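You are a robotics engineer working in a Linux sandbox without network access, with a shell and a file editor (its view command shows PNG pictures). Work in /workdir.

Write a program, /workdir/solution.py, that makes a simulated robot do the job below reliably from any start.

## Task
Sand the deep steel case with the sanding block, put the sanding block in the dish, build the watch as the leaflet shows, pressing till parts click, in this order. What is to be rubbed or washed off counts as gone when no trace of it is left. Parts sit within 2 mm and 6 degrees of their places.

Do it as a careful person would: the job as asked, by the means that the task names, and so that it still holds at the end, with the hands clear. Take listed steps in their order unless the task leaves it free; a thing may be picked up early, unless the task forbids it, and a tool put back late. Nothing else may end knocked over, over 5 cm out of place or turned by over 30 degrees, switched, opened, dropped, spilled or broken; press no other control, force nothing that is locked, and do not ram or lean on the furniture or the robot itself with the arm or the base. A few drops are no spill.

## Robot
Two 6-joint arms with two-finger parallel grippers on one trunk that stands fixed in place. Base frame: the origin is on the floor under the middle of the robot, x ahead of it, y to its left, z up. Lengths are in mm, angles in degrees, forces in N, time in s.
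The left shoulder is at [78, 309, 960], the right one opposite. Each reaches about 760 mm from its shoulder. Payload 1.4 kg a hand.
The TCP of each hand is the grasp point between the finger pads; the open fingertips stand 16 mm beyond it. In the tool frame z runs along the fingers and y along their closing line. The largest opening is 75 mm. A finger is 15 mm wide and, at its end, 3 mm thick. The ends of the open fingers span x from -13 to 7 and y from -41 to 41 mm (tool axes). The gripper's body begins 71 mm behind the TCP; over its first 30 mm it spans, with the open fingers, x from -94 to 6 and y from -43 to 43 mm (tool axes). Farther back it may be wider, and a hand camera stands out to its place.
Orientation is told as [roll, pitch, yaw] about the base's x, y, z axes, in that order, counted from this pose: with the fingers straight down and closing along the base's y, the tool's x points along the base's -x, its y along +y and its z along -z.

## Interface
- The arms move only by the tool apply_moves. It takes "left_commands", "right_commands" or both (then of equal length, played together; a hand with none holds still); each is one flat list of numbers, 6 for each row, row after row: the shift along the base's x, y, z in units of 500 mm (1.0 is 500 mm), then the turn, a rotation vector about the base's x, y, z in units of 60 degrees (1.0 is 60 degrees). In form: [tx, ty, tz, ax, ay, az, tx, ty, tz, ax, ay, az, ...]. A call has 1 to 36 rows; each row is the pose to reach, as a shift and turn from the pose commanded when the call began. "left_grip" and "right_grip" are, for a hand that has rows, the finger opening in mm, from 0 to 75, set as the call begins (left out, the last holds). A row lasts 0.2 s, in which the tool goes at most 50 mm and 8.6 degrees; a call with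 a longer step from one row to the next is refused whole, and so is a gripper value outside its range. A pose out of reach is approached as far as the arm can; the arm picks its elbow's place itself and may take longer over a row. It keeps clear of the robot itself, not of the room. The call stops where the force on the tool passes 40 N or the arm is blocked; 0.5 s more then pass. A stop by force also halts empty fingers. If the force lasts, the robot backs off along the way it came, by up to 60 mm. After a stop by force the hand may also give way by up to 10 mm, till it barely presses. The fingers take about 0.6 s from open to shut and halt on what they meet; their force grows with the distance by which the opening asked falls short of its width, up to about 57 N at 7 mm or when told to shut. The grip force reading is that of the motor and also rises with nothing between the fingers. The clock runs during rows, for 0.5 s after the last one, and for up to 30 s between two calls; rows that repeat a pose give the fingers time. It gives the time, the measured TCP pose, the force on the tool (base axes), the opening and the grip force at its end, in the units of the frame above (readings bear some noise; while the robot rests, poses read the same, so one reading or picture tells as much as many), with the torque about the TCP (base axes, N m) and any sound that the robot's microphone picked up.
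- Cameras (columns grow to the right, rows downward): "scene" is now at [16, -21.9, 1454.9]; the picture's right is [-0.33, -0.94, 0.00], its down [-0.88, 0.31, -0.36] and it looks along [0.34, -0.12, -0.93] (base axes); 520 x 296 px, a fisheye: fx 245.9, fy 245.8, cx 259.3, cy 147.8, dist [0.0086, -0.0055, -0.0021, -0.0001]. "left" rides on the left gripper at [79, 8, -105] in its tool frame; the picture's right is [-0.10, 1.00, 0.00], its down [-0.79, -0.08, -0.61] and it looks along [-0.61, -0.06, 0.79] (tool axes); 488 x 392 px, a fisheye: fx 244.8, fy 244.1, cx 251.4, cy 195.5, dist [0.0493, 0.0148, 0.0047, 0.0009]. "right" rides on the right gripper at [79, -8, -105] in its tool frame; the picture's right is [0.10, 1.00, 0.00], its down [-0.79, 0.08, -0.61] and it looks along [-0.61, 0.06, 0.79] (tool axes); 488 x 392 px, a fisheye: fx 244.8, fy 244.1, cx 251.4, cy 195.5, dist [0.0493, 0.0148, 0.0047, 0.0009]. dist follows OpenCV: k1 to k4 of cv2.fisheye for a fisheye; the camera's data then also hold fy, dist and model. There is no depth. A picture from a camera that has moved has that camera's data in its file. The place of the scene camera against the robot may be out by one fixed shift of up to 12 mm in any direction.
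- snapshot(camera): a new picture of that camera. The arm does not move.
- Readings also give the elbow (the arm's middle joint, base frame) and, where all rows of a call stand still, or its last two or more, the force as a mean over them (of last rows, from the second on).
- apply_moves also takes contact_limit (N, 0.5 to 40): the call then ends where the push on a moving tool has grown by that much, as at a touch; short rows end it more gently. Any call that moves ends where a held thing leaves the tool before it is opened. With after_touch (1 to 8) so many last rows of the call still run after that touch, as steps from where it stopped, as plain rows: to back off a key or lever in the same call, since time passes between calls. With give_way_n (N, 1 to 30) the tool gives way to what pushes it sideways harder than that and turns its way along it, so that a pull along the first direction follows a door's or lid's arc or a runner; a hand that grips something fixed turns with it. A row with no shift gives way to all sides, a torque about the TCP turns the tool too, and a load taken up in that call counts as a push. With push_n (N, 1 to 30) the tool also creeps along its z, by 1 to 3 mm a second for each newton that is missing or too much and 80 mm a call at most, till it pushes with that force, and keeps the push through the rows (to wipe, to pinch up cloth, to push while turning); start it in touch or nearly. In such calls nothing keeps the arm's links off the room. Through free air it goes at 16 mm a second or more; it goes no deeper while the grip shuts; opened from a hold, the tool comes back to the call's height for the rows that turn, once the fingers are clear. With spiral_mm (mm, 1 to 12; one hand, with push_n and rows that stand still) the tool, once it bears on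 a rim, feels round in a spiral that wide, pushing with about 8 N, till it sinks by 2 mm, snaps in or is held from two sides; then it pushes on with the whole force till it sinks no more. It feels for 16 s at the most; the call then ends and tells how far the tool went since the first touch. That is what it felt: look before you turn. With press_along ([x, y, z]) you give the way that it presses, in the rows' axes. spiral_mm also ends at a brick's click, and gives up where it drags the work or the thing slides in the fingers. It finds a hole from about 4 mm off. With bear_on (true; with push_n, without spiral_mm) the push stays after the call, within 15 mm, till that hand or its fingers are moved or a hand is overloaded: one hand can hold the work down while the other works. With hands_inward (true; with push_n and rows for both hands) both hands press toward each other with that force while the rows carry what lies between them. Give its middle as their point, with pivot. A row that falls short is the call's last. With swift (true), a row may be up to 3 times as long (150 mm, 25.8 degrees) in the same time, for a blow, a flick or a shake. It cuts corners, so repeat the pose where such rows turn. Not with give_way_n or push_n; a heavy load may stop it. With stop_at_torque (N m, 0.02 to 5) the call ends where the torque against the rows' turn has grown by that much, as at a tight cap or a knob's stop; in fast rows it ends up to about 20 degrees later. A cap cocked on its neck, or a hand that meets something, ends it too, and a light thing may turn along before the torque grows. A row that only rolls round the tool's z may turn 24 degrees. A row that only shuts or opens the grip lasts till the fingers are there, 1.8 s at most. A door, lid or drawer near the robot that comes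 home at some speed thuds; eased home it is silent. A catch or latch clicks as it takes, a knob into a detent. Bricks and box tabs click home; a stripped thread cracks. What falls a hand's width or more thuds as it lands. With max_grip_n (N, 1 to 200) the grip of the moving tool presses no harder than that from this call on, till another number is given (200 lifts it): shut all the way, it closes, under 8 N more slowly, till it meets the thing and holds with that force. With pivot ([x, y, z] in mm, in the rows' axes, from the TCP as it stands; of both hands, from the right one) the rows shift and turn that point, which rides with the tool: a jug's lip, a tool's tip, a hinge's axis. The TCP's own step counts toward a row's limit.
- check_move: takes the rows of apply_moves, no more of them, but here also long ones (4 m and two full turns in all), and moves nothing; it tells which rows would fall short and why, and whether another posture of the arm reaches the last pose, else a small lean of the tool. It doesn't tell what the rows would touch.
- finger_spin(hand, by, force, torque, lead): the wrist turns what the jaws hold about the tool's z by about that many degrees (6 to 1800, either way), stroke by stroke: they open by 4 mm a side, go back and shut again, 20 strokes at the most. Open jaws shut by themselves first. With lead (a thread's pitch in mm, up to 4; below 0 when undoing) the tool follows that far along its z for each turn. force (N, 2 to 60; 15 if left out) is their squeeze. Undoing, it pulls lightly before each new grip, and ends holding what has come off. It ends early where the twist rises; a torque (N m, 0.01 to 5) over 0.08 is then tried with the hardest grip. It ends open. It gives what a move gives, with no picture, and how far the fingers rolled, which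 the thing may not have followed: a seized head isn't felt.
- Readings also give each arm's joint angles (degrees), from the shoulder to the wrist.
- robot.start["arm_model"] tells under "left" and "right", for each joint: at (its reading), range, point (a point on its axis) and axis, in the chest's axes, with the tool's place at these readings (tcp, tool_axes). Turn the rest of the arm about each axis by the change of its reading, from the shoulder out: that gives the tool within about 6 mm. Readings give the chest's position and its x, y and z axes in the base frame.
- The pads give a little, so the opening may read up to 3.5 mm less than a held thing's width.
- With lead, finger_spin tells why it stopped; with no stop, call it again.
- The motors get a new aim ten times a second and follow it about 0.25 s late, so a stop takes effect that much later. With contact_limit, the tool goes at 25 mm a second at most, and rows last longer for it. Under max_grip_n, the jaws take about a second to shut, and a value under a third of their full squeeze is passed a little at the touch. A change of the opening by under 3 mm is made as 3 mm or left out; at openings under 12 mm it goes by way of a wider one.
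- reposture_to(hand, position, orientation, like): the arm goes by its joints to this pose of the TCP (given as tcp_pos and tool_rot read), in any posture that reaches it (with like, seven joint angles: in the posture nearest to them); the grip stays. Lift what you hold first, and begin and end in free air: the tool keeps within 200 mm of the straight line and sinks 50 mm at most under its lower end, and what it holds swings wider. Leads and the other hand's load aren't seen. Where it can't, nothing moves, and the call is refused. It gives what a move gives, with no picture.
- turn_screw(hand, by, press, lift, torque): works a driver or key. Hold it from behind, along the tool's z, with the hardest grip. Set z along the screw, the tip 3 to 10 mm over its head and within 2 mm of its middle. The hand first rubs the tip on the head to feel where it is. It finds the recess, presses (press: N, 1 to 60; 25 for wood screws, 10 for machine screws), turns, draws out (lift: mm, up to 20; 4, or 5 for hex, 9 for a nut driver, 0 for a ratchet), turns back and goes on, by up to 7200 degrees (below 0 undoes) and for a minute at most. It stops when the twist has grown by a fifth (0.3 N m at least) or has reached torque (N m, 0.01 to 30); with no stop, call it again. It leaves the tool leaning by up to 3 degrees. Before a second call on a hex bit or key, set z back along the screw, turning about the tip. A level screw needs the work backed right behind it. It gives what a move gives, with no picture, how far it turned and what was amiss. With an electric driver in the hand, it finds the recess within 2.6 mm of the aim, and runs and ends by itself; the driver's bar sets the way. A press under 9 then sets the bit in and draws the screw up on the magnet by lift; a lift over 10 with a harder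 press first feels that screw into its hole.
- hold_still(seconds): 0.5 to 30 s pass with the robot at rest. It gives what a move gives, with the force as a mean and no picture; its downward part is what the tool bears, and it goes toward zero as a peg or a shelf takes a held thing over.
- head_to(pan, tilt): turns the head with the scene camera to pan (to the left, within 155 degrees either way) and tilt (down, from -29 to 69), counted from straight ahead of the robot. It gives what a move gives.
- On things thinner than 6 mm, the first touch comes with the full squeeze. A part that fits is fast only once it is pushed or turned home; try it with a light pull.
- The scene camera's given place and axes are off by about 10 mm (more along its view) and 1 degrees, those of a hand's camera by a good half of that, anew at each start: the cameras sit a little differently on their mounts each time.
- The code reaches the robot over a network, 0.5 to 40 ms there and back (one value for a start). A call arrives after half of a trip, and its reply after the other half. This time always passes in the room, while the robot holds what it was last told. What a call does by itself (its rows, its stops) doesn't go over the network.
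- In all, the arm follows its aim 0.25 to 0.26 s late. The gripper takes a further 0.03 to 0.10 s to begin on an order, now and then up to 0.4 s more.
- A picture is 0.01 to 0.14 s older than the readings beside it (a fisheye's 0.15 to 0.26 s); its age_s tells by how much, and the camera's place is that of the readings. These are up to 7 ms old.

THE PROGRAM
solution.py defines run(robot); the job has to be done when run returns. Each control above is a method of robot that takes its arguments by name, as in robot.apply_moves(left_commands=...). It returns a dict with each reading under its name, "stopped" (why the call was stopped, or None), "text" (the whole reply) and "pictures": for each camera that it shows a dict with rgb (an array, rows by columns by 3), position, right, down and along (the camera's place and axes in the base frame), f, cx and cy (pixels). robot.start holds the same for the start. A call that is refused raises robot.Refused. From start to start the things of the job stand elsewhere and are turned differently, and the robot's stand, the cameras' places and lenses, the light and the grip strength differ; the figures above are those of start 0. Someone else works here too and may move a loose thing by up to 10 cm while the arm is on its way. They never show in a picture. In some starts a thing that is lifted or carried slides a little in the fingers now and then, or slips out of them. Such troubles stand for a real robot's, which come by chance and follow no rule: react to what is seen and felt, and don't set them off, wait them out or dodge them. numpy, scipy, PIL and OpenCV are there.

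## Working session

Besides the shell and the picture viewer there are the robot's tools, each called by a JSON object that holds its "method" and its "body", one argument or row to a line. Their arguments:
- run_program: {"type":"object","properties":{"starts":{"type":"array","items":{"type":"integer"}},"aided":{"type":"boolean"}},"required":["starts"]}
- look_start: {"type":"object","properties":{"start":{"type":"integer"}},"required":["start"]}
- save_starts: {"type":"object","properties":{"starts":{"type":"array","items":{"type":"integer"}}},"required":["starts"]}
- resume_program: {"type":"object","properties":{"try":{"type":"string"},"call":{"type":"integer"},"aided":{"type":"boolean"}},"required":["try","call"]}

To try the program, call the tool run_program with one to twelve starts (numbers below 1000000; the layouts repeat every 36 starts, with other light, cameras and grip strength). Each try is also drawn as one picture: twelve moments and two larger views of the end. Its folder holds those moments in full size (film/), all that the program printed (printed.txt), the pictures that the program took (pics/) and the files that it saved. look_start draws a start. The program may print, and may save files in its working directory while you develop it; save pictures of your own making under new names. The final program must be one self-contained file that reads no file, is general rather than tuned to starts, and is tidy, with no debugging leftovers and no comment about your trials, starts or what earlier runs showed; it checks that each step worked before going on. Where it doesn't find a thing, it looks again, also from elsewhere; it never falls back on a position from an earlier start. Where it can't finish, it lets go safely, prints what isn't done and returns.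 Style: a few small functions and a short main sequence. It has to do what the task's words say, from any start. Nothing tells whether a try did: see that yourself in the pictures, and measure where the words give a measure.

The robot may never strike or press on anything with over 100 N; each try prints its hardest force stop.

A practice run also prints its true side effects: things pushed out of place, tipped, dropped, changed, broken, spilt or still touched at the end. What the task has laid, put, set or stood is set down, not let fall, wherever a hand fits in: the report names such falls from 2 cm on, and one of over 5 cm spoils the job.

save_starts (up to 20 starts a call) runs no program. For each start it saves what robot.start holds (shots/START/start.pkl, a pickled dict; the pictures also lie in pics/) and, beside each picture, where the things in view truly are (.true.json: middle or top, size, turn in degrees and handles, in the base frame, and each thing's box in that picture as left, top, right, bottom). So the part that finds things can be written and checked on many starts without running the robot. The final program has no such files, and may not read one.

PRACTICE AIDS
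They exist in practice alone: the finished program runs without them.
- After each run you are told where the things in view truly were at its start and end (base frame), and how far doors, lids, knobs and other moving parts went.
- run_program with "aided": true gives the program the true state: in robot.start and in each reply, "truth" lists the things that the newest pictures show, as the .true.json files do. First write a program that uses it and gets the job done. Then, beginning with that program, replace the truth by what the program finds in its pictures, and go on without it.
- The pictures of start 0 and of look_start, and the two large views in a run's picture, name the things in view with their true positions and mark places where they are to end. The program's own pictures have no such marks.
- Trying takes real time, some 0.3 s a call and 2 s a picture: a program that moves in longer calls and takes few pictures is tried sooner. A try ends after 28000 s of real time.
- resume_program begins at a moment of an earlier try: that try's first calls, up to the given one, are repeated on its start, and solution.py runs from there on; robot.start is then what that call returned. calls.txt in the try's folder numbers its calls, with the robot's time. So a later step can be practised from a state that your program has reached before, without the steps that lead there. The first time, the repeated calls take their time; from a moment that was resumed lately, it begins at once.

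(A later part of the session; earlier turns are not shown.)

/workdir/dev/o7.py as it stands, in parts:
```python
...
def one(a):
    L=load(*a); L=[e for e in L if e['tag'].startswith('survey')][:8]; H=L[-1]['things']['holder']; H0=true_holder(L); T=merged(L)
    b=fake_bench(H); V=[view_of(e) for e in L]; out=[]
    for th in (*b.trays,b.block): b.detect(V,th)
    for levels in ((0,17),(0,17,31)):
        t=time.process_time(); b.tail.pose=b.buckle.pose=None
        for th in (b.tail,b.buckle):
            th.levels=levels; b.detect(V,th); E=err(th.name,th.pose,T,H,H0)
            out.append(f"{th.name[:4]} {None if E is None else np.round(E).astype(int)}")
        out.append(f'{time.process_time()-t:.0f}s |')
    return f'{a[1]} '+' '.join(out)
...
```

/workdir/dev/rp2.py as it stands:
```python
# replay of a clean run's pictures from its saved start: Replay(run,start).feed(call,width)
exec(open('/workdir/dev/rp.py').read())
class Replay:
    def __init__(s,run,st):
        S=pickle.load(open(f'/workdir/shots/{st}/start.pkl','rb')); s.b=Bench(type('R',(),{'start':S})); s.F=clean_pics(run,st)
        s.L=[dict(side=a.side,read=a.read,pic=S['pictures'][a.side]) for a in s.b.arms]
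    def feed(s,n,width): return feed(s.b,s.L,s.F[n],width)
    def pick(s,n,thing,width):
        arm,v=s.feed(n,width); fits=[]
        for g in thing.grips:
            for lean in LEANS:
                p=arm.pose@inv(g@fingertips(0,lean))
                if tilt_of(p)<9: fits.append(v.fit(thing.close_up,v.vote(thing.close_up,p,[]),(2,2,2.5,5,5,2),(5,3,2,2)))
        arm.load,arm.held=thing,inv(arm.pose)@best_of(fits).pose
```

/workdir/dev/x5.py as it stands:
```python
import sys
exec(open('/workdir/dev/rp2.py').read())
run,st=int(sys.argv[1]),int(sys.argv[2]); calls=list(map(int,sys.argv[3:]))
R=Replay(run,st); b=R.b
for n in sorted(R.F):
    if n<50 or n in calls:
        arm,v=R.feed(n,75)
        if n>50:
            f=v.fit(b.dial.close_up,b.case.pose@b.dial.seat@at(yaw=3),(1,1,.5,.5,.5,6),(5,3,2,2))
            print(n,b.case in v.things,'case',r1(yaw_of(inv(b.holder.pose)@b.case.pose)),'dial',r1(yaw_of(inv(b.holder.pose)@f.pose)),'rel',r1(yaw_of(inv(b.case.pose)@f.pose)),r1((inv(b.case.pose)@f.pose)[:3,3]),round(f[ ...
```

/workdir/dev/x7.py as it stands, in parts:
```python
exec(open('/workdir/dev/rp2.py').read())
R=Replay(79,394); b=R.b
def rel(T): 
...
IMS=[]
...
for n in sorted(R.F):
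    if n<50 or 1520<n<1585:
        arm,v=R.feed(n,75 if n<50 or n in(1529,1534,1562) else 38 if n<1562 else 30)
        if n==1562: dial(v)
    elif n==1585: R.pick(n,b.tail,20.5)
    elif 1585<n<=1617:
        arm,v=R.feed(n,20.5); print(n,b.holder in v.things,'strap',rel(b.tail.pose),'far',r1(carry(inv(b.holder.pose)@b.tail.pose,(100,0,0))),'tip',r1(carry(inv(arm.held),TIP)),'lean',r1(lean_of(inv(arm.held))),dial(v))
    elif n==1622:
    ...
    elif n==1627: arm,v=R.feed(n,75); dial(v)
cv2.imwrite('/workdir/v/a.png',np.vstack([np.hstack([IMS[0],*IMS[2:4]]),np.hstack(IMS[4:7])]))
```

{"method": "run_program", "body": {
  "starts": [396,397,398,399,400,401,402,403,404,405,406,407]
}}

```text
start 396: the program ran to its end; ended at 2187 s after 1665 calls; force stops 0; side effects: none; picture: runs/082_start396/film.png
truly, at the start (base frame, mm): sanding block middle [484.0, -87.0, 751.0], turned 72.0 degrees; deep steel case middle [572.0, -100.0, 768.0], turned -90.0 degrees; dish top [580.0, -325.0, 744.0], turned -90.0 degrees; movement ring middle [536.0, 113.0, 759.0], turned -104.0 degrees; dial movement middle [519.0, 45.0, 760.0], turned -174.0 degrees; domed watch glass middle [481.0, 127.0, 759.0], turned -104.0 degrees; fluted bezel middle [465.0, 58.0, 760.0], turned -104.0 degrees; buckle strap middle [493.0, -167.0, 742.0], turned -165.0 degrees; tail strap middle [463.0, -286.0, 759.0], turned -111.0 degrees; strap rest middle [442.0, -279.0, 748.0], turned -111.0 degrees; dish middle [580.0, -325.0, 747.0], turned -90.0 degrees; watch parts board middle [500.0, 86.0, 749.0], turned -104.0 degrees; red tin middle [490.0, -545.0, 752.0], turned -80.0 degrees
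truly, at the end (base frame, mm): sanding block middle [579.0, -322.0, 755.0], turned -58.0 degrees; deep steel case middle [573.0, -100.0, 768.0], turned -89.0 degrees; dish top [580.0, -325.0, 744.0], turned -90.0 degrees; movement ring middle [571.0, -101.0, 767.0], turned -106.0 degrees; dial movement middle [571.0, -100.0, 768.0], turned -89.0 degrees; domed watch glass middle [571.0, -100.0, 774.0], turned -102.0 degrees; fluted bezel middle [571.0, -100.0, 775.0], turned -103.0 degrees; buckle strap middle [570.0, -34.0, 764.0], turned -89.0 degrees; tail strap middle [572.0, -181.0, 764.0], turned -89.0 degrees; strap rest middle [442.0, -279.0, 748.0], turned -111.0 degrees; red tin middle [490.0, -545.0, 752.0], turned -80.0 degrees; parcel box left front ear middle [468.0, -642.0, 741.0], turned to -0.0 degrees (shut 90.0, open 0.0); dish middle [580.0, -325.0, 747.0], turned -90.0 degrees; strap carton middle [610.0, -550.0, 749.0], turned -6.0 degrees; parcel box left side middle [561.0, -642.0, 741.0], turned to 0.0 degrees (shut 90.0, open 0.0); parcel box inner wall middle [421.0, -770.0, 741.0], turned to 0.0 degrees (shut 90.0, open 0.0)
truly, parts that move: parcel box left front ear turns from 90 (shut) to 0 (open) degrees: -0 at the start, -0 to -0 on the way, -0 at the end; parcel box left side turns from 90 (shut) to 0 (open) degrees: 0 at the start, 0 to 0 on the way, 0 at the end; parcel box inner wall turns from 90 (shut) to 0 (open) degrees: 0 at the start, 0 to 0 on the way, 0 at the end; parcel box left back ear turns from 90 (shut) to 0 (open) degrees: 0 at the start, 0 to 0 on the way, 0 at the end

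start 397: the program ran to its end; ended at 2186 s after 1659 calls; force stops 0; side effects: none; picture: runs/082_start397/film.png
truly, at the start (base frame, mm): sanding block middle [537.0, 124.0, 751.0], turned 71.0 degrees; deep steel case middle [422.0, -100.0, 768.0], turned -90.0 degrees; dish top [430.0, -325.0, 744.0], turned -90.0 degrees; movement ring middle [319.0, 76.0, 759.0], turned -81.0 degrees; dial movement middle [330.0, 7.0, 760.0], turned -151.0 degrees; domed watch glass middle [264.0, 67.0, 759.0], turned -81.0 degrees; fluted bezel middle [274.0, -2.0, 760.0], turned -81.0 degrees; buckle strap middle [259.0, -229.0, 759.0], turned -101.0 degrees; tail strap middle [314.0, -246.0, 759.0], turned -89.0 degrees; watch parts board middle [297.0, 37.0, 749.0], turned -81.0 degrees; strap rest middle [292.0, -247.0, 748.0], turned -89.0 degrees; dish middle [430.0, -325.0, 747.0], turned -90.0 degrees; watch leaflet middle [659.0, -138.0, 873.0], turned -86.0 degrees
truly, at the end (base frame, mm): sanding block middle [431.0, -326.0, 755.0], turned 150.0 degrees; deep steel case middle [423.0, -100.0, 768.0], turned -90.0 degrees; dish top [430.0, -325.0, 744.0], turned -90.0 degrees; dial movement middle [421.0, -100.0, 768.0], turned -92.0 degrees; domed watch glass middle [421.0, -100.0, 774.0], turned 128.0 degrees; fluted bezel middle [421.0, -100.0, 775.0], turned -115.0 degrees; buckle strap middle [420.0, -34.0, 764.0], turned -89.0 degrees; tail strap middle [421.0, -181.0, 764.0], turned -90.0 degrees; red tin middle [340.0, -545.0, 752.0], turned -80.0 degrees; strap rest middle [292.0, -247.0, 748.0], turned -89.0 degrees; dish middle [430.0, -325.0, 747.0], turned -90.0 degrees; parcel box left front ear middle [318.0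, -642.0, 741.0], turned to -0.0 degrees (shut 90.0, open 0.0); strap carton middle [460.0, -550.0, 749.0], turned -6.0 degrees; parcel box left side middle [411.0, -642.0, 741.0], turned to 0.0 degrees (shut 90.0, open 0.0); parcel box left back ear middle [501.0, -642.0, 741.0], turned to 0.0 degrees (shut 90.0, open 0.0); parcel box inner wall middle [271.0, -770.0, 741.0], turned to 0.0 degrees (shut 90.0, open 0.0)
truly, parts that move: parcel box left front ear turns from 90 (shut) to 0 (open) degrees: -0 at the start, -0 to -0 on the way, -0 at the end; parcel box left side turns from 90 (shut) to 0 (open) degrees: 0 at the start, 0 to 0 on the way, 0 at the end; parcel box left back ear turns from 90 (shut) to 0 (open) degrees: 0 at the start, 0 to 0 on the way, 0 at the end; parcel box inner wall turns from 90 (shut) to 0 (open) degrees: 0 at the start, 0 to 0 on the way, 0 at the end

start 398: the program ran to its end; ended at 2436 s after 1727 calls; force stops 0; side effects: none; picture: runs/082_start398/film.png
truly, at the start (base frame, mm): sanding block middle [527.0, 133.0, 751.0], turned -153.0 degrees; deep steel case middle [522.0, 0.0, 768.0], turned -90.0 degrees; dish top [530.0, -225.0, 744.0], turned -90.0 degrees; movement ring middle [427.0, 187.0, 759.0], turned -83.0 degrees; dial movement middle [435.0, 118.0, 760.0], turned -153.0 degrees; domed watch glass middle [371.0, 181.0, 759.0], turned -83.0 degrees; fluted bezel middle [379.0, 112.0, 760.0], turned -83.0 degrees; buckle strap middle [348.0, -33.0, 742.0], turned 80.0 degrees; tail strap middle [428.0, -254.0, 759.0], turned -87.0 degrees; watch parts board middle [403.0, 150.0, 749.0], turned -83.0 degrees; strap rest middle [406.0, -257.0, 748.0], turned -87.0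 degrees; dish middle [530.0, -225.0, 747.0], turned -90.0 degrees
truly, at the end (base frame, mm): sanding block middle [530.0, -226.0, 755.0], turned -90.0 degrees; deep steel case middle [522.0, -1.0, 768.0], turned -90.0 degrees; dish top [530.0, -225.0, 744.0], turned -90.0 degrees; dial movement middle [520.0, -1.0, 768.0], turned -90.0 degrees; domed watch glass middle [520.0, -1.0, 774.0], turned -173.0 degrees; fluted bezel middle [520.0, -1.0, 775.0], turned -24.0 degrees; buckle strap middle [520.0, 66.0, 764.0], turned -90.0 degrees; tail strap middle [521.0, -82.0, 764.0], turned -90.0 degrees; red tin middle [440.0, -445.0, 752.0], turned -80.0 degrees; strap rest middle [406.0, -257.0, 748.0], turned -87.0 degrees; parcel box left front ear middle [419.0, -542.0, 741.0], turned to -0.0 degrees (shut 90.0, open 0.0); parcel box left side middle [512.0, -542.0, 741.0], turned to 0.0 degrees (shut 90.0, open 0.0); parcel box inner wall middle [372.0, -670.0, 741.0], turned to 0.0 degrees (shut 90.0, open 0.0); strap carton middle [560.0, -450.0, 749.0], turned -6.0 degrees; parcel box wall top middle [396.0, -670.0, 741.0], turned to -0.0 degrees (shut 90.0, open 0.0); parcel box front wall middle [421.0, -670.0, 741.0], turned to -0.0 degrees (shut 90.0, open 0.0)
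truly, parts that move: parcel box left front ear turns from 90 (shut) to 0 (open) degrees: -0 at the start, -0 to -0 on the way, -0 at the end; parcel box left side turns from 90 (shut) to 0 (open) degrees: 0 at the start, 0 to 0 on the way, 0 at the end; parcel box inner wall turns from 90 (shut) to 0 (open) degrees: 0 at the start, 0 to 0 on the way, 0 at the end; parcel box wall top turns from 90 (shut) to 0 (open) degrees: -0 at the start, -0 to -0 on the way, -0 at the end; parcel box front wall turns from 90 (shut) to 0 (open) degrees: -0 at the start, -0 to -0 on the way, -0 at the end; parcel box left back ear turns from 90 (shut) to 0 (open) degrees: 0 at the start, 0 to 0 on the way, 0 at the end

start 399: the program ran to its end; ended at 2617 s after 1854 calls; force stops 0; side effects: none; picture: runs/082_start399/film.png
truly, at the start (base frame, mm): sanding block middle [475.0, 43.0, 751.0], turned 116.0 degrees; deep steel case middle [572.0, 50.0, 768.0], turned -90.0 degrees; dish top [567.0, -165.0, 744.0], turned 16.0 degrees; movement ring middle [564.0, 275.0, 759.0], turned -88.0 degrees; dial movement middle [567.0, 205.0, 760.0], turned -158.0 degrees; domed watch glass middle [508.0, 273.0, 759.0], turned -88.0 degrees; fluted bezel middle [511.0, 203.0, 760.0], turned -88.0 degrees; buckle strap middle [451.0, -238.0, 747.0], turned -69.0 degrees; tail strap middle [457.0, -152.0, 759.0], turned -77.0 degrees; strap rest middle [436.0, -158.0, 748.0], turned -77.0 degrees; dish middle [567.0, -165.0, 747.0], turned 16.0 degrees; watch parts board middle [538.0, 239.0, 749.0], turned -88.0 degrees; red tin middle [490.0, -395.0, 752.0], turned -80.0 degrees
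truly, at the end (base frame, mm): sanding block middle [568.0, -165.0, 755.0], turned 106.0 degrees; deep steel case middle [573.0, 50.0, 768.0], turned -90.0 degrees; dish top [567.0, -165.0, 744.0], turned 16.0 degrees; dial movement middle [571.0, 50.0, 768.0], turned -90.0 degrees; domed watch glass middle [571.0, 50.0, 774.0], turned -148.0 degrees; fluted bezel middle [571.0, 50.0, 775.0], turned -89.0 degrees; buckle strap middle [572.0, 117.0, 764.0], turned -91.0 degrees; tail strap middle [571.0, -31.0, 764.0], turned -90.0 degrees; red tin middle [490.0, -395.0, 752.0], turned -80.0 degrees; parcel box left front ear middle [469.0, -492.0, 741.0], turned to -0.0 degrees (shut 90.0, open 0.0); parcel box inner wall middle [422.0, -620.0, 741.0], turned to 0.0 degrees (shut 90.0, open 0.0); parcel box wall top middle [446.0, -620.0, 741.0], turned to -0.0 degrees (shut 90.0, open 0.0); parcel box front wall middle [471.0, -620.0, 741.0], turned to -0.0 degrees (shut 90.0, open 0.0); strap rest middle [436.0, -158.0, 748.0], turned -77.0 degrees; parcel box left side middle [561.0, -492.0, 741.0], turned to 0.0 degrees (shut 90.0, open 0.0); watch parts board middle [537.0, 239.0, 749.0], turned -88.0 degrees
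truly, parts that move: parcel box left front ear turns from 90 (shut) to 0 (open) degrees: -0 at the start, -0 to -0 on the way, -0 at the end; parcel box inner wall turns from 90 (shut) to 0 (open) degrees: 0 at the start, 0 to 0 on the way, 0 at the end; parcel box wall top turns from 90 (shut) to 0 (open) degrees: -0 at the start, -0 to -0 on the way, -0 at the end; parcel box front wall turns from 90 (shut) to 0 (open) degrees: -0 at the start, -0 to -0 on the way, -0 at the end; parcel box left side turns from 90 (shut) to 0 (open) degrees: 0 at the start, 0 to 0 on the way, 0 at the end; parcel box left back ear turns from 90 (shut) to 0 (open) degrees: 0 at the start, 0 to 0 on the way, 0 at the end; parcel box left lid wing turns from 90 (shut) to 0 (open) degrees: 0 at the start, 0 to 0 on the way, 0 at the end

start 400: the program ran to its end; ended at 2371 s after 1777 calls; force stops 0; side effects: none; picture: runs/082_start400/film.png
truly, at the start (base frame, mm): sanding block middle [355.0, -197.0, 751.0], turned -165.0 degrees; deep steel case middle [522.0, -100.0, 768.0], turned -90.0 degrees; dish top [530.0, -325.0, 744.0], turned -90.0 degrees; movement ring middle [444.0, 130.0, 759.0], turned -93.0 degrees; dial movement middle [440.0, 61.0, 760.0], turned -163.0 degrees; domed watch glass middle [388.0, 133.0, 759.0], turned -93.0 degrees; fluted bezel middle [384.0, 63.0, 760.0], turned -93.0 degrees; buckle strap middle [355.0, -288.0, 753.0], turned 7.0 degrees; tail strap middle [428.0, -305.0, 759.0], turned -90.0 degrees; strap rest middle [406.0, -306.0, 748.0], turned -90.0 degrees; dish middle [530.0, -325.0, 747.0], turned -90.0 degrees; watch leaflet middle [701.0, -178.0, 873.0], turned -89.0 degrees; watch parts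 board middle [414.0, 97.0, 749.0], turned -93.0 degrees; red tin middle [440.0, -545.0, 752.0], turned -80.0 degrees
truly, at the end (base frame, mm): sanding block middle [530.0, -321.0, 755.0], turned 90.0 degrees; deep steel case middle [523.0, -100.0, 768.0], turned -90.0 degrees; dish top [530.0, -325.0, 744.0], turned -90.0 degrees; movement ring middle [521.0, -100.0, 767.0], turned -90.0 degrees; dial movement middle [520.0, -100.0, 768.0], turned -84.0 degrees; domed watch glass middle [520.0, -100.0, 774.0], turned 153.0 degrees; fluted bezel middle [520.0, -100.0, 775.0], turned -93.0 degrees; buckle strap middle [520.0, -33.0, 764.0], turned -89.0 degrees; tail strap middle [521.0, -181.0, 764.0], turned -89.0 degrees; strap rest middle [401.0, -277.0, 748.0], turned -88.0 degrees; red tin middle [440.0, -545.0, 752.0], turned -80.0 degrees; parcel box left front ear middle [418.0, -642.0, 741.0], turned to -0.0 degrees (shut 90.0, open 0.0); dish middle [530.0, -325.0, 747.0], turned -90.0 degrees; strap carton middle [560.0, -550.0, 749.0], turned -6.0 degrees; parcel box left side middle [511.0, -642.0, 741.0], turned to 0.0 degrees (shut 90.0, open 0.0); watch parts board middle [414.0, 97.0, 749.0], turned -93.0 degrees
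truly, parts that move: parcel box left front ear turns from 90 (shut) to 0 (open) degrees: -0 at the start, -0 to -0 on the way, -0 at the end; parcel box left side turns from 90 (shut) to 0 (open) degrees: 0 at the start, 0 to 0 on the way, 0 at the end; parcel box left back ear turns from 90 (shut) to 0 (open) degrees: 0 at the start, 0 to 0 on the way, 0 at the end
the fingers missed the buckle strap

start 401: the program ran to its end; ended at 2910 s after 2176 calls; force stops 0; side effects: none; picture: runs/082_start401/film.png
truly, at the start (base frame, mm): sanding block middle [347.0, -32.0, 751.0], turned -97.0 degrees; deep steel case middle [422.0, -50.0, 768.0], turned -90.0 degrees; dish top [420.0, -249.0, 744.0], turned 4.0 degrees; movement ring middle [406.0, 166.0, 759.0], turned -76.0 degrees; dial movement middle [423.0, 98.0, 760.0], turned -146.0 degrees; domed watch glass middle [352.0, 153.0, 759.0], turned -76.0 degrees; fluted bezel middle [369.0, 85.0, 760.0], turned -76.0 degrees; buckle strap middle [247.0, -89.0, 742.0], turned 179.0 degrees; tail strap middle [312.0, -166.0, 759.0], turned -94.0 degrees; strap rest middle [290.0, -166.0, 748.0], turned -94.0 degrees; watch parts board middle [387.0, 126.0, 749.0], turned -76.0 degrees; dish middle [420.0, -249.0, 747.0], turned 4.0 degrees; watch leaflet middle [643.0, -120.0, 873.0], turned -80.0 degrees; red tin middle [340.0, -495.0, 752.0], turned -80.0 degrees; strap carton middle [460.0, -500.0, 749.0], turned -6.0 degrees
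truly, at the end (base frame, mm): sanding block middle [417.0, -249.0, 755.0], turned -176.0 degrees; deep steel case middle [423.0, -50.0, 768.0], turned -90.0 degrees; dish top [420.0, -249.0, 744.0], turned 4.0 degrees; dial movement middle [421.0, -50.0, 768.0], turned -86.0 degrees; domed watch glass middle [420.0, -50.0, 774.0], turned -48.0 degrees; fluted bezel middle [420.0, -50.0, 775.0], turned 133.0 degrees; buckle strap middle [420.0, 17.0, 764.0], turned -90.0 degrees; tail strap middle [421.0, -131.0, 764.0], turned -89.0 degrees; red tin middle [340.0, -495.0, 752.0], turned -80.0 degrees; parcel box left front ear middle [319.0, -592.0, 741.0], turned to -0.0 degrees (shut 90.0, open 0.0); strap carton middle [460.0, -500.0, 749.0], turned -6.0 degrees; dish middle [420.0, -249.0, 747.0], turned 4.0 degrees; parcel box left side middle [412.0, -592.0, 741.0], turned to 0.0 degrees (shut 90.0, open 0.0); strap rest middle [290.0, -166.0, 748.0], turned -94.0 degrees; parcel box inner wall middle [272.0, -720.0, 741.0], turned to 0.0 degrees (shut 90.0, open 0.0); parcel box left back ear middle [502.0, -592.0, 741.0], turned to 0.0 degrees (shut 90.0, open 0.0)
truly, parts that move: parcel box left front ear turns from 90 (shut) to 0 (open) degrees: -0 at the start, -0 to -0 on the way, -0 at the end; parcel box left side turns from 90 (shut) to 0 (open) degrees: 0 at the start, 0 to 0 on the way, 0 at the end; parcel box left back ear turns from 90 (shut) to 0 (open) degrees: 0 at the start, 0 to 0 on the way, 0 at the end; parcel box inner wall turns from 90 (shut) to 0 (open) degrees: 0 at the start, 0 to 0 on the way, 0 at the end

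start 402: the program ran to its end; ended at 2314 s after 1692 calls; force stops 1, the hardest at 40 N; side effects: none; picture: runs/082_start402/film.png
truly, at the start (base frame, mm): sanding block middle [354.0, 69.0, 751.0], turned 73.0 degrees; deep steel case middle [422.0, 100.0, 768.0], turned -90.0 degrees; dish top [430.0, -125.0, 744.0], turned -90.0 degrees; movement ring middle [400.0, 319.0, 759.0], turned -122.0 degrees; dial movement middle [363.0, 260.0, 760.0], turned 168.0 degrees; domed watch glass middle [353.0, 349.0, 759.0], turned -122.0 degrees; fluted bezel middle [316.0, 289.0, 760.0], turned -122.0 degrees; buckle strap middle [237.0, -81.0, 748.0], turned 96.0 degrees; tail strap middle [322.0, -91.0, 759.0], turned -122.0 degrees; strap rest middle [303.0, -81.0, 748.0], turned -122.0 degrees; watch parts board middle [358.0, 304.0, 749.0], turned -122.0 degrees; dish middle [430.0, -125.0, 747.0], turned -90.0 degrees; watch leaflet middle [629.0, 94.0, 873.0], turned -80.0 degrees; red tin middle [340.0, -345.0, 752.0], turned -80.0 degrees; strap carton middle [460.0, -350.0, 749.0], turned -6.0 degrees
truly, at the end (base frame, mm): sanding block middle [429.0, -123.0, 755.0], turned 120.0 degrees; deep steel case middle [423.0, 101.0, 768.0], turned -90.0 degrees; dish top [430.0, -125.0, 744.0], turned -90.0 degrees; dial movement middle [421.0, 101.0, 768.0], turned -90.0 degrees; domed watch glass middle [420.0, 101.0, 774.0], turned 116.0 degrees; fluted bezel middle [420.0, 101.0, 775.0], turned -124.0 degrees; buckle strap middle [420.0, 167.0, 764.0], turned -90.0 degrees; tail strap middle [421.0, 20.0, 764.0], turned -89.0 degrees; parcel box left front ear middle [319.0, -442.0, 741.0], turned to -0.0 degrees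 (shut 90.0, open 0.0); red tin middle [340.0, -345.0, 752.0], turned -80.0 degrees; watch parts board middle [358.0, 304.0, 749.0], turned -122.0 degrees; parcel box inner wall middle [271.0, -570.0, 741.0], turned to 0.0 degrees (shut 90.0, open 0.0); parcel box wall top middle [296.0, -570.0, 741.0], turned to -0.0 degrees (shut 90.0, open 0.0); parcel box left side middle [411.0, -442.0, 741.0], turned to 0.0 degrees (shut 90.0, open 0.0); parcel box front wall middle [321.0, -570.0, 741.0], turned to -0.0 degrees (shut 90.0, open 0.0); strap carton middle [460.0, -350.0, 749.0], turned -6.0 degrees
truly, parts that move: parcel box left front ear turns from 90 (shut) to 0 (open) degrees: -0 at the start, -0 to -0 on the way, -0 at the end; parcel box left side turns from 90 (shut) to 0 (open) degrees: 0 at the start, 0 to 0 on the way, 0 at the end; parcel box wall top turns from 90 (shut) to 0 (open) degrees: -0 at the start, -0 to -0 on the way, -0 at the end; parcel box front wall turns from 90 (shut) to 0 (open) degrees: -0 at the start, -0 to -0 on the way, -0 at the end; parcel box inner wall turns from 90 (shut) to 0 (open) degrees: 0 at the start, 0 to 0 on the way, 0 at the end
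the left arm can't keep the block on the rim

start 403: the program ran to its end; ended at 2122 s after 1570 calls; force stops 0; side effects: none; picture: runs/082_start403/film.png
truly, at the start (base frame, mm): sanding block middle [433.0, -191.0, 751.0], turned -21.0 degrees; deep steel case middle [522.0, -100.0, 768.0], turned -90.0 degrees; dish top [530.0, -325.0, 744.0], turned -90.0 degrees; movement ring middle [413.0, 41.0, 759.0], turned -90.0 degrees; dial movement middle [413.0, -29.0, 760.0], turned -160.0 degrees; domed watch glass middle [357.0, 41.0, 759.0], turned -90.0 degrees; fluted bezel middle [357.0, -29.0, 760.0], turned -90.0 degrees; buckle strap middle [339.0, -326.0, 742.0], turned -86.0 degrees; tail strap middle [440.0, -309.0, 759.0], turned -81.0 degrees; watch parts board middle [385.0, 6.0, 749.0], turned -90.0 degrees; strap rest middle [418.0, -313.0, 748.0], turned -81.0 degrees; dish middle [530.0, -325.0, 747.0], turned -90.0 degrees; red tin middle [440.0, -545.0, 752.0], turned -80.0 degrees; watch leaflet middle [710.0, -113.0, 873.0], turned -91.0 degrees
truly, at the end (base frame, mm): sanding block middle [531.0, -327.0, 755.0], turned 90.0 degrees; deep steel case middle [522.0, -100.0, 768.0], turned -91.0 degrees; dish top [529.0, -325.0, 744.0], turned -90.0 degrees; movement ring middle [520.0, -100.0, 767.0], turned -90.0 degrees; dial movement middle [520.0, -101.0, 768.0], turned -91.0 degrees; domed watch glass middle [520.0, -100.0, 774.0], turned -90.0 degrees; fluted bezel middle [520.0, -100.0, 775.0], turned -90.0 degrees; buckle strap middle [520.0, -34.0, 764.0], turned -90.0 degrees; tail strap middle [519.0, -181.0, 764.0], turned -90.0 degrees; strap rest middle [418.0, -313.0, 748.0], turned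 -81.0 degrees; red tin middle [440.0, -545.0, 752.0], turned -80.0 degrees; dish middle [529.0, -325.0, 747.0], turned -90.0 degrees; parcel box left front ear middle [418.0, -642.0, 741.0], turned to -0.0 degrees (shut 90.0, open 0.0); strap carton middle [560.0, -550.0, 749.0], turned -6.0 degrees; parcel box left side middle [511.0, -642.0, 741.0], turned to 0.0 degrees (shut 90.0, open 0.0); parcel box inner wall middle [371.0, -770.0, 741.0], turned to 0.0 degrees (shut 90.0, open 0.0)
truly, parts that move: parcel box left front ear turns from 90 (shut) to 0 (open) degrees: -0 at the start, -0 to -0 on the way, -0 at the end; parcel box left side turns from 90 (shut) to 0 (open) degrees: 0 at the start, 0 to 0 on the way, 0 at the end; parcel box inner wall turns from 90 (shut) to 0 (open) degrees: 0 at the start, 0 to 0 on the way, 0 at the end; parcel box left back ear turns from 90 (shut) to 0 (open) degrees: 0 at the start, 0 to 0 on the way, 0 at the end

start 404: the program ran to its end; ended at 2472 s after 1797 calls; force stops 0; side effects: none; picture: runs/082_start404/film.png
truly, at the start (base frame, mm): sanding block middle [316.0, -62.0, 751.0], turned -97.0 degrees; deep steel case middle [472.0, -50.0, 768.0], turned -90.0 degrees; dish top [465.0, -259.0, 744.0], turned 71.0 degrees; movement ring middle [410.0, 213.0, 759.0], turned -88.0 degrees; dial movement middle [413.0, 143.0, 760.0], turned -158.0 degrees; domed watch glass middle [354.0, 211.0, 759.0], turned -88.0 degrees; fluted bezel middle [357.0, 141.0, 760.0], turned -88.0 degrees; buckle strap middle [383.0, -67.0, 742.0], turned -80.0 degrees; tail strap middle [355.0, -251.0, 759.0], turned -83.0 degrees; watch parts board middle [383.0, 177.0, 749.0], turned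 -88.0 degrees; strap rest middle [334.0, -255.0, 748.0], turned -83.0 degrees; dish middle [465.0, -259.0, 747.0], turned 71.0 degrees; watch leaflet middle [704.0, -110.0, 873.0], turned -88.0 degrees; red tin middle [390.0, -495.0, 752.0], turned -80.0 degrees
truly, at the end (base frame, mm): sanding block middle [465.0, -261.0, 755.0], turned -109.0 degrees; deep steel case middle [472.0, -49.0, 768.0], turned -90.0 degrees; dish top [465.0, -259.0, 744.0], turned 71.0 degrees; dial movement middle [469.0, -49.0, 768.0], turned -89.0 degrees; domed watch glass middle [469.0, -49.0, 774.0], turned 152.0 degrees; fluted bezel middle [469.0, -49.0, 775.0], turned 152.0 degrees; buckle strap middle [468.0, 17.0, 764.0], turned -89.0 degrees; tail strap middle [471.0, -130.0, 764.0], turned -89.0 degrees; red tin middle [390.0, -495.0, 752.0], turned -80.0 degrees; strap rest middle [334.0, -255.0, 748.0], turned -83.0 degrees; parcel box left front ear middle [369.0, -592.0, 741.0], turned to -0.0 degrees (shut 90.0, open 0.0); dish middle [465.0, -259.0, 747.0], turned 71.0 degrees; strap carton middle [510.0, -500.0, 749.0], turned -6.0 degrees; parcel box left side middle [462.0, -592.0, 741.0], turned to 0.0 degrees (shut 90.0, open 0.0); watch parts board middle [383.0, 177.0, 749.0], turned -88.0 degrees; parcel box inner wall middle [322.0, -720.0, 741.0], turned to 0.0 degrees (shut 90.0, open 0.0)
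truly, parts that move: parcel box left front ear turns from 90 (shut) to 0 (open) degrees: -0 at the start, -0 to -0 on the way, -0 at the end; parcel box left side turns from 90 (shut) to 0 (open) degrees: 0 at the start, 0 to 0 on the way, 0 at the end; parcel box inner wall turns from 90 (shut) to 0 (open) degrees: 0 at the start, 0 to 0 on the way, 0 at the end; parcel box left back ear turns from 90 (shut) to 0 (open) degrees: 0 at the start, 0 to 0 on the way, 0 at the end; parcel box wall top turns from 90 (shut) to 0 (open) degrees: -0 at the start, -0 to -0 on the way, -0 at the end

start 405: the program ran to its end; ended at 2589 s after 1788 calls; force stops 0; side effects: none; picture: runs/082_start405/film.png
truly, at the start (base frame, mm): sanding block middle [366.0, 153.0, 751.0], turned -59.0 degrees; deep steel case middle [472.0, 50.0, 768.0], turned -90.0 degrees; dish top [480.0, -175.0, 744.0], turned -90.0 degrees; movement ring middle [398.0, 317.0, 759.0], turned -75.0 degrees; dial movement middle [416.0, 250.0, 760.0], turned -145.0 degrees; domed watch glass middle [344.0, 303.0, 759.0], turned -75.0 degrees; fluted bezel middle [363.0, 235.0, 760.0], turned -75.0 degrees; buckle strap middle [427.0, -199.0, 742.0], turned 97.0 degrees; tail strap middle [362.0, -67.0, 759.0], turned -111.0 degrees; watch parts board middle [380.0, 276.0, 749.0], turned -75.0 degrees; strap rest middle [341.0, -60.0, 748.0], turned -111.0 degrees; dish middle [480.0, -175.0, 747.0], turned -90.0 degrees; red tin middle [390.0, -395.0, 752.0], turned -80.0 degrees; watch leaflet middle [663.0, -36.0, 873.0], turned -94.0 degrees
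truly, at the end (base frame, mm): sanding block middle [481.0, -172.0, 755.0], turned 150.0 degrees; deep steel case middle [472.0, 50.0, 768.0], turned -89.0 degrees; dish top [481.0, -173.0, 744.0], turned -91.0 degrees; dial movement middle [470.0, 50.0, 768.0], turned -89.0 degrees; domed watch glass middle [470.0, 50.0, 774.0], turned -74.0 degrees; fluted bezel middle [470.0, 50.0, 775.0], turned -76.0 degrees; buckle strap middle [468.0, 116.0, 764.0], turned -88.0 degrees; tail strap middle [470.0, -31.0, 764.0], turned -89.0 degrees; red tin middle [390.0, -395.0, 752.0], turned -80.0 degrees; parcel box left front ear middle [369.0, -492.0, 741.0], turned to -0.0 degrees (shut 90.0, open 0.0); watch parts board middle [380.0, 276.0, 749.0], turned -75.0 degrees; parcel box inner wall middle [322.0, -620.0, 741.0], turned to 0.0 degrees (shut 90.0, open 0.0); parcel box left side middle [461.0, -492.0, 741.0], turned to 0.0 degrees (shut 90.0, open 0.0); parcel box wall top middle [346.0, -620.0, 741.0], turned to -0.0 degrees (shut 90.0, open 0.0); parcel box front wall middle [371.0, -620.0, 741.0], turned to -0.0 degrees (shut 90.0, open 0.0); strap carton middle [510.0, -400.0, 749.0], turned -6.0 degrees
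truly, parts that move: parcel box left front ear turns from 90 (shut) to 0 (open) degrees: -0 at the start, -0 to -0 on the way, -0 at the end; parcel box left side turns from 90 (shut) to 0 (open) degrees: 0 at the start, 0 to 0 on the way, 0 at the end; parcel box inner wall turns from 90 (shut) to 0 (open) degrees: 0 at the start, 0 to 0 on the way, 0 at the end; parcel box wall top turns from 90 (shut) to 0 (open) degrees: -0 at the start, -0 to -0 on the way, -0 at the end; parcel box front wall turns from 90 (shut) to 0 (open) degrees: -0 at the start, -0 to -0 on the way, -0 at the end; parcel box left back ear turns from 90 (shut) to 0 (open) degrees: 0 at the start, 0 to 0 on the way, 0 at the end
the fingers missed the buckle strap

start 406: the program ran to its end; ended at 2305 s after 1651 calls; force stops 0; side effects: none; picture: runs/082_start406/film.png
truly, at the start (base frame, mm): sanding block middle [356.0, -46.0, 751.0], turned -24.0 degrees; deep steel case middle [472.0, -50.0, 768.0], turned -90.0 degrees; dish top [480.0, -275.0, 744.0], turned -90.0 degrees; movement ring middle [391.0, 200.0, 759.0], turned -58.0 degrees; dial movement middle [428.0, 140.0, 760.0], turned -128.0 degrees; domed watch glass middle [343.0, 170.0, 759.0], turned -58.0 degrees; fluted bezel middle [380.0, 111.0, 760.0], turned -58.0 degrees; buckle strap middle [330.0, -105.0, 750.0], turned 5.0 degrees; tail strap middle [391.0, -152.0, 759.0], turned -82.0 degrees; strap rest middle [369.0, -156.0, 748.0], turned -82.0 degrees; watch parts board middle [386.0, 155.0, 749.0], turned -58.0 degrees; dish middle [480.0, -275.0, 747.0], turned -90.0 degrees; red tin middle [390.0, -495.0, 752.0], turned -80.0 degrees; watch leaflet middle [718.0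, -167.0, 873.0], turned -95.0 degrees
truly, at the end (base frame, mm): sanding block middle [481.0, -277.0, 755.0], turned 90.0 degrees; deep steel case middle [472.0, -51.0, 768.0], turned -91.0 degrees; dish top [480.0, -275.0, 744.0], turned -90.0 degrees; dial movement middle [470.0, -51.0, 768.0], turned -90.0 degrees; domed watch glass middle [470.0, -51.0, 774.0], turned -179.0 degrees; fluted bezel middle [470.0, -51.0, 775.0], turned -60.0 degrees; buckle strap middle [472.0, 16.0, 764.0], turned -92.0 degrees; tail strap middle [469.0, -132.0, 764.0], turned -90.0 degrees; red tin middle [390.0, -495.0, 752.0], turned -80.0 degrees; parcel box left front ear middle [369.0, -592.0, 741.0], turned to -0.0 degrees (shut 90.0, open 0.0); strap carton middle [510.0, -500.0, 749.0], turned -6.0 degrees; dish middle [480.0, -275.0, 747.0], turned -90.0 degrees; parcel box left side middle [462.0, -592.0, 741.0], turned to 0.0 degrees (shut 90.0, open 0.0); strap rest middle [369.0, -156.0, 748.0], turned -82.0 degrees; watch parts board middle [386.0, 155.0, 749.0], turned -58.0 degrees; parcel box inner wall middle [322.0, -720.0, 741.0], turned to 0.0 degrees (shut 90.0, open 0.0)
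truly, parts that move: parcel box left front ear turns from 90 (shut) to 0 (open) degrees: -0 at the start, -0 to -0 on the way, -0 at the end; parcel box left side turns from 90 (shut) to 0 (open) degrees: 0 at the start, 0 to 0 on the way, 0 at the end; parcel box left back ear turns from 90 (shut) to 0 (open) degrees: 0 at the start, 0 to 0 on the way, 0 at the end; parcel box inner wall turns from 90 (shut) to 0 (open) degrees: 0 at the start, 0 to 0 on the way, 0 at the end

start 407: the program ran to its end; ended at 2411 s after 1739 calls; force stops 0; side effects: none; picture: runs/082_start407/film.png
truly, at the start (base frame, mm): sanding block middle [579.0, -115.0, 751.0], turned 168.0 degrees; deep steel case middle [522.0, -50.0, 768.0], turned -90.0 degrees; dish top [530.0, -275.0, 744.0], turned -90.0 degrees; movement ring middle [548.0, 212.0, 759.0], turned -89.0 degrees; dial movement middle [550.0, 142.0, 760.0], turned -159.0 degrees; domed watch glass middle [492.0, 211.0, 759.0], turned -89.0 degrees; fluted bezel middle [494.0, 141.0, 760.0], turned -89.0 degrees; buckle strap middle [367.0, -204.0, 759.0], turned -69.0 degrees; tail strap middle [404.0, -238.0, 759.0], turned -102.0 degrees; strap rest middle [382.0, -234.0, 748.0], turned -102.0 degrees; dish middle [530.0, -275.0, 747.0], turned -90.0 degrees; red tin middle [440.0, -495.0, 752.0], turned -80.0 degrees; strap carton middle [560.0, -500.0, 749.0], turned -6.0 degrees; watch leaflet middle [745.0, -135.0, 873.0], turned -88.0 degrees
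truly, at the end (base frame, mm): sanding block middle [529.0, -273.0, 755.0], turned 121.0 degrees; deep steel case middle [522.0, -49.0, 768.0], turned -91.0 degrees; dish top [530.0, -275.0, 744.0], turned -90.0 degrees; dial movement middle [520.0, -50.0, 768.0], turned -92.0 degrees; domed watch glass middle [520.0, -49.0, 774.0], turned -31.0 degrees; fluted bezel middle [520.0, -49.0, 775.0], turned 177.0 degrees; buckle strap middle [521.0, 17.0, 764.0], turned -91.0 degrees; tail strap middle [518.0, -130.0, 764.0], turned -91.0 degrees; red tin middle [440.0, -495.0, 752.0], turned -80.0 degrees; strap rest middle [383.0, -234.0, 748.0], turned -102.0 degrees; parcel box left front ear middle [418.0, -592.0, 741.0], turned to -0.0 degrees (shut 90.0, open 0.0); dish middle [530.0, -275.0, 747.0], turned -90.0 degrees; strap carton middle [560.0, -500.0, 749.0], turned -6.0 degrees; parcel box left side middle [511.0, -592.0, 741.0], turned to 0.0 degrees (shut 90.0, open 0.0); parcel box inner wall middle [371.0, -720.0, 741.0], turned to 0.0 degrees (shut 90.0, open 0.0); parcel box wall top middle [396.0, -720.0, 741.0], turned to -0.0 degrees (shut 90.0, open 0.0)
truly, parts that move: parcel box left front ear turns from 90 (shut) to 0 (open) degrees: -0 at the start, -0 to -0 on the way, -0 at the end; parcel box left side turns from 90 (shut) to 0 (open) degrees: 0 at the start, 0 to 0 on the way, 0 at the end; parcel box inner wall turns from 90 (shut) to 0 (open) degrees: 0 at the start, 0 to 0 on the way, 0 at the end; parcel box left back ear turns from 90 (shut) to 0 (open) degrees: 0 at the start, 0 to 0 on the way, 0 at the end; parcel box front wall turns from 90 (shut) to 0 (open) degrees: -0 at the start, -0 to -0 on the way, -0 at the end;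 parcel box wall top turns from 90 (shut) to 0 (open) degrees: -0 at the start, -0 to -0 on the way, -0 at the end
the right arm does not get to its place
```

{"method": "save_starts", "body": {
  "starts": [400,401,397]
}}

```text
shots/400: start.pkl, pics/000_scene.true.json, pics/000_right.true.json, pics/000_left.true.json
shots/401: start.pkl, pics/000_scene.true.json, pics/000_right.true.json, pics/000_left.true.json
shots/397: start.pkl, pics/000_scene.true.json, pics/000_right.true.json, pics/000_left.true.json
```

```bash
cd /workdir; for s in 400 401; do echo "== $s"; python3 dev/cp.py 82 $s list $(( $(tail -1 runs/082_start$s/calls.txt | awk '{print int($2)}') - 900 )) 9999; echo; done
```

```text
== 400
1124 r 1472 443 135 787 | 1129 r 1479 447 141 791 | 1135 r 1487 444 140 769 | 1141 r 1494 446 138 762 | 1145 r 1498 446 139 782 | 1152 r 1510 520 -97 784 | 1158 r 1517 523 -98 785 | 1164 r 1524 524 -97 779 | 1170 r 1530 523 -97 778 | 1175 r 1535 523 -98 800 | 1180 r 1545 520 -136 816 | 1185 r 1553 542 -99 801 | 1190 r 1560 442 68 789 | 1196 r 1566 440 68 767 | 1202 r 1573 443 67 764 | 1208 r 1580 441 68 761 | 1214 r 1586 439 68 761 | 1220 r 1593 441 69 762 | 1224 r 1597 438 68 777 | 1230 r 1609 519 -94 790 | 1236 r 1615 520 -96 785 | 1246 r 1626 520 -96 779 | 1251 r 1631 518 -96 801 | 1257 r 1644 520 -136 817 | 1262 r 1652 542 -99 801 | 1267 r 1661 385 140 788 | 1273 r 1668 385 148 772 | 1287 r 1684 384 146 761 | 1293 r 1690 383 145 762 | 1297 r 1695 384 147 785 | 1303 r 1706 522 -98 784 | 1309 r 1713 525 -102 789 | 1323 r 1730 526 -102 780 | 1333 r 1742 525 -103 783 | 1338 r 1747 524 -103 803 | 1343 r 1755 524 -98 790 | 1349 r 1761 525 -98 790 | 1355 r 1767 526 -99 781 | 1365 r 1781 386 71 785 | 1371 r 1788 383 71 767 | 1377 r 1794 382 73 762 | 1381 r 1798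 382 71 777 | 1387 r 1807 526 -97 789 | 1393 r 1813 526 -98 787 | 1399 r 1819 525 -98 779 | 1404 r 1824 523 -99 799 | 1409 r 1829 524 -98 787 | 1415 r 1835 526 -97 789 | 1421 r 1841 525 -99 782 | 1431 r 1853 544 -99 798 | 1436 r 1858 525 -99 789 | 1442 r 1864 524 -98 780 | 1452 r 1875 525 -99 772 | 1465 r 1891 542 -97 796 | 1470 r 1902 333 -285 775 | 1476 r 1915 342 -283 750 | 1482 r 1923 342 -283 742 | 1490 r 1938 347 -284 864 | 1495 r 1951 368 -298 786 | 1501 r 1959 367 -300 760 | 1507 r 1966 368 -300 754 | 1531 r 1992 277 -226 865 | 1537 r 2015 543 -99 799 | 1543 r 2030 369 -249 781 | 1548 r 2042 339 -255 783 | 1554 r 2057 336 -255 753 | 1560 r 2064 339 -255 747 | 1566 r 2072 337 -255 747 | 1571 r 2079 330 -255 758 | 1578 r 2094 526 -29 795 | 1584 r 2101 524 -23 781 | 1590 r 2107 524 -26 774 | 1595 r 2113 522 -26 795 | 1600 r 2123 542 -97 800 | 1605 r 2128 527 -98 790 | 1611 r 2134 525 -97 781 | 1621 r 2145 525 -98 773 | 1634 r 2161 542 -98 794 | 1639 r 2170 499 -82 809 | 1644 r 2180 526 -83 781 | 1650 r 2187 526 -82 775 | 1656 r 2193 528 -79 774 | 1667 r 2206 541 -95 795 | 1673 r 2220 428 -306 781 | 1678 r 2228 420 -273 781 | 1684 r 2238 421 -270 764 | 1694 r 2250 420 -272 758 | 1699 r 2256 418 -278 769 | 1705 r 2267 520 -180 787 | 1711 r 2273 519 -181 775 | 1717 r 2280 519 -177 768 | 1722 r 2285 517 -178 789 | 1727 r 2296 542 -98 801 | 1732 r 2303 546 -211 817 | 1737 r 2310 525 -117 790 | 1743 r 2317 525 -112 786 | 1749 r 2324 525 -110 781 | 1759 r 2335 526 -113 780 | 1768 r 2348 518 -322 867 | 1773 r 2356 544 -99 801 | 
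== 401
1574 l 2018 411 164 790 | 1580 l 2025 409 162 764 | 1586 l 2032 410 163 758 | 1590 l 2037 409 164 773 | 1597 l 2050 425 -58 792 | 1603 l 2056 422 -60 786 | 1617 l 2072 420 -57 778 | 1623 l 2078 420 -59 778 | 1629 l 2085 421 -60 779 | 1634 l 2090 421 -61 804 | 1645 r 2123 445 -78 823 | 1650 r 2130 442 -42 800 | 1655 r 2140 425 111 785 | 1661 r 2147 424 114 772 | 1671 r 2158 426 114 765 | 1675 r 2163 426 113 784 | 1682 r 2176 418 -37 788 | 1688 r 2183 420 -37 785 | 1694 r 2189 420 -36 779 | 1699 r 2194 417 -37 800 | 1705 r 2208 441 -74 823 | 1710 r 2215 443 -43 799 | 1720 l 2240 357 148 790 | 1726 l 2247 356 148 767 | 1732 l 2253 356 145 760 | 1736 l 2258 354 147 776 | 1743 l 2273 424 -59 792 | 1749 l 2279 425 -60 789 | 1759 l 2290 425 -58 782 | 1765 l 2296 424 -58 782 | 1770 l 2301 422 -58 802 | 1775 l 2306 423 -58 788 | 1781 l 2313 425 -59 791 | 1787 l 2319 426 -58 786 | 1793 l 2325 425 -58 784 | 1805 l 2345 372 82 786 | 1811 l 2352 375 81 769 | 1817 l 2359 374 80 762 | 1821 l 2363 372 81 778 | 1828 l 2380 420 -59 795 | 1834 l 2386 417 -63 794 | 1844 l 2398 417 -62 786 | 1850 l 2404 420 -61 787 | 1856 l 2410 418 -61 785 | 1861 l 2416 417 -59 806 | 1867 l 2428 422 -59 791 | 1873 l 2434 423 -57 790 | 1879 l 2441 424 -59 785 | 1889 l 2453 441 -58 802 | 1894 l 2458 425 -59 792 | 1900 l 2464 423 -58 782 | 1910 l 2475 424 -58 776 | 1916 l 2481 423 -59 777 | 1929 l 2497 441 -59 801 | 1939 r 2549 229 -79 783 | 1945 r 2575 226 -76 747 | 1951 r 2581 228 -76 742 | 1957 r 2588 226 -76 742 | 1963 r 2595 224 -78 742 | 1969 r 2602 227 -76 742 | 1974 r 2608 232 -76 753 | 1981 r 2624 416 12 788 | 1987 r 2630 416 18 783 | 2001 r 2647 415 12 771 | 2006 r 2652 415 12 794 | 2012 r 2666 440 -40 796 | 2017 r 2674 444 -13 821 | 2023 r 2687 419 35 786 | 2029 r 2693 418 37 770 | 2039 r 2704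 419 38 764 | 2048 r 2721 440 -8 823 | 2053 r 2728 422 -26 786 | 2059 r 2735 422 -27 780 | 2065 r 2742 422 -26 773 | 2076 r 2757 442 -40 796 | 2082 r 2770 310 -154 783 | 2088 r 2780 311 -153 765 | 2094 r 2787 311 -152 759 | 2099 r 2793 309 -159 771 | 2105 r 2803 422 -118 789 | 2111 r 2809 423 -122 777 | 2125 r 2827 422 -119 770 | 2130 r 2833 422 -120 792 | 2135 r 2843 443 -40 802 | 2140 r 2851 443 -160 819 | 2145 r 2859 428 -58 792 | 2151 r 2865 425 -55 781 | 2157 r 2873 427 -55 778 | 2167 r 2887 406 -245 870 | 2172 r 2896 444 -41 802 | 
```

```bash
cd /workdir && (python3 dev/x5.py 82 400 1257 1262 1303 1338 1343 1355 1404 1409 1431 1465 1537 1600 1634 1667 1727 1773 > /tmp/a1 & python3 dev/x5.py 82 401 1705 1710 1770 1775 1793 1861 1889 1929 2012 2076 2135 2172 > /tmp/a2 & wait); cat /tmp/a1; echo; cat /tmp/a2
```

```text
1257 True case 2.7 dial 2.1 rel -0.6 [-0.4 -0.7  2.8] 0.91
1262 True case 2.7 dial 2.3 rel -0.4 [-0.4 -0.5  2.7] 0.81
1303 True case 1.7 dial 2.0 rel 0.2 [-0.2 -0.3  2.8] 0.71
1338 True case 2.6 dial 1.7 rel -0.9 [-0.3 -0.2  2.8] 0.78
1343 True case 2.7 dial 2.4 rel -0.3 [-0.4 -0.3  2.7] 0.72
1355 True case 2.6 dial 2.0 rel -0.6 [-0.4 -0.4  2.7] 0.69
1404 True case 2.7 dial 2.7 rel -0.1 [-0.3 -0.3  2.7] 0.64
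1409 True case 2.6 dial 2.1 rel -0.5 [-0.3 -0.2  2.7] 0.63
1431 True case 2.9 dial 2.0 rel -0.9 [-0.4 -0.6  2.7] 0.72
1465 True case -0.1 dial -0.5 rel -0.4 [-0.5 -0.   2.7] 0.68
1537 True case -0.1 dial -0.6 rel -0.5 [-0.4 -0.3  2.7] 0.7
1600 True case 3.6 dial 9.1 rel 5.6 [ 0.3 -0.7  2.8] 0.67
1634 True case 0.7 dial 5.9 rel 5.3 [-0.1 -0.3  2.8] 0.71
1667 True case 0.1 dial 5.6 rel 5.5 [-0.2 -0.5  2.8] 0.73
1727 True case 0.1 dial 5.7 rel 5.6 [-0.1 -0.   2.8] 0.74
1773 True case -0.1 dial 5.7 rel 5.8 [-0.1 -0.4  2.8] 0.7

1705 True case 2.6 dial 2.6 rel -0.1 [-0.1 -1.1  2.8] 0.86
1710 True case 2.5 dial 2.6 rel 0.1 [-0.1 -0.7  2.7] 0.82
1770 True case 4.4 dial 7.9 rel 3.5 [0.  0.7 2.8] 0.69
1775 True case 4.5 dial 8.5 rel 4.0 [-0.1  0.5  2.8] 0.64
1793 True case 4.6 dial 8.1 rel 3.4 [0.2 0.1 2.9] 0.53
1861 True case 4.7 dial 8.2 rel 3.4 [0.2 0.2 2.7] 0.64
1889 True case 4.6 dial 8.4 rel 3.8 [ 0.  -0.1  2.9] 0.59
1929 True case 0.5 dial 3.8 rel 3.3 [0.5 0.1 2.9] 0.64
2012 True case 0.4 dial 4.1 rel 3.6 [ 0.4 -0.   2.9] 0.64
2076 True case 0.2 dial 3.8 rel 3.6 [0.3 0.1 2.9] 0.65
2135 True case 0.4 dial 3.9 rel 3.5 [0.2 0.2 2.9] 0.68
2172 True case 0.3 dial 3.8 rel 3.5 [0.2 0.2 2.9] 0.64
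```

```bash
cd /workdir && python3 - <<'E'
s=open('/workdir/dev/x7.py').read()
s=s.replace('Replay(79,394)','Replay(82,400)').replace('b.tail','b.buckle').replace('1520<n<1585','n in (1465,1537)').replace('75 if n<50 or n in(1529,1534,1562) else 38 if n<1562 else 30','75').replace('n==1562','n==1537').replace('n==1585','n==1571').replace('1585<n<=1617','1571<n<=1590').replace('n==1622','n==1595').replace('n==1627','n==1600').replace('20.5','21').replace('[IMS[0],*IMS[2:4]]','IMS[:3]').replace('IMS[4:7]','IMS[3:6]').replace('(100,0,0)','(70,0,0)').replace('if n<50','if n<56')
open('/workdir/dev/x10.py','w').write(s)
E
python3 dev/x10.py; cp v/a.png v/b.png; python3 dev/cp.py 82 400 tip 2.2 80 4 1578 1584 1590 1595; python3 -c "
import cv2,numpy as np
a=cv2.imread('v/a.png'); b=cv2.imread('v/b.png'); b=cv2.resize(b,None,fx=.75,fy=.75); w=max(a.shape[1],b.shape[1]); p=lambda i:np.pad(i,((0,0),(0,w-i.shape[1]),(0,0))); cv2.imwrite('v/a.png',np.vstack([p(a),p(b)]))"
```

```text
1578 True strap [ 4.6 22.7 40.7] yaw 90.3 up [-6.9 -7. ] far [ 3.2 92.2 49.1] tip [48.6  0.6  0.9] lean -7.1 dial -1.2 q0.56
1584 False strap [ 2.3 28.4 27.2] yaw 90.0 up [-6.4 -7. ] far [ 1.3 97.9 35.8] tip [48.6  0.6  0.7] lean -7.2 dial 2.5 q0.07
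1590 False strap [ 2.1 25.4 20.8] yaw 90.2 up [-6.3 -6.8] far [ 1.  94.9 29.1] tip [48.6  0.6  0.5] lean -7.1 dial 2.3 q0.02
1595 [-0.4 22.8 21.7] yaw 89.4 up [-0.  -0.1] dial 4.2 q0.44
```

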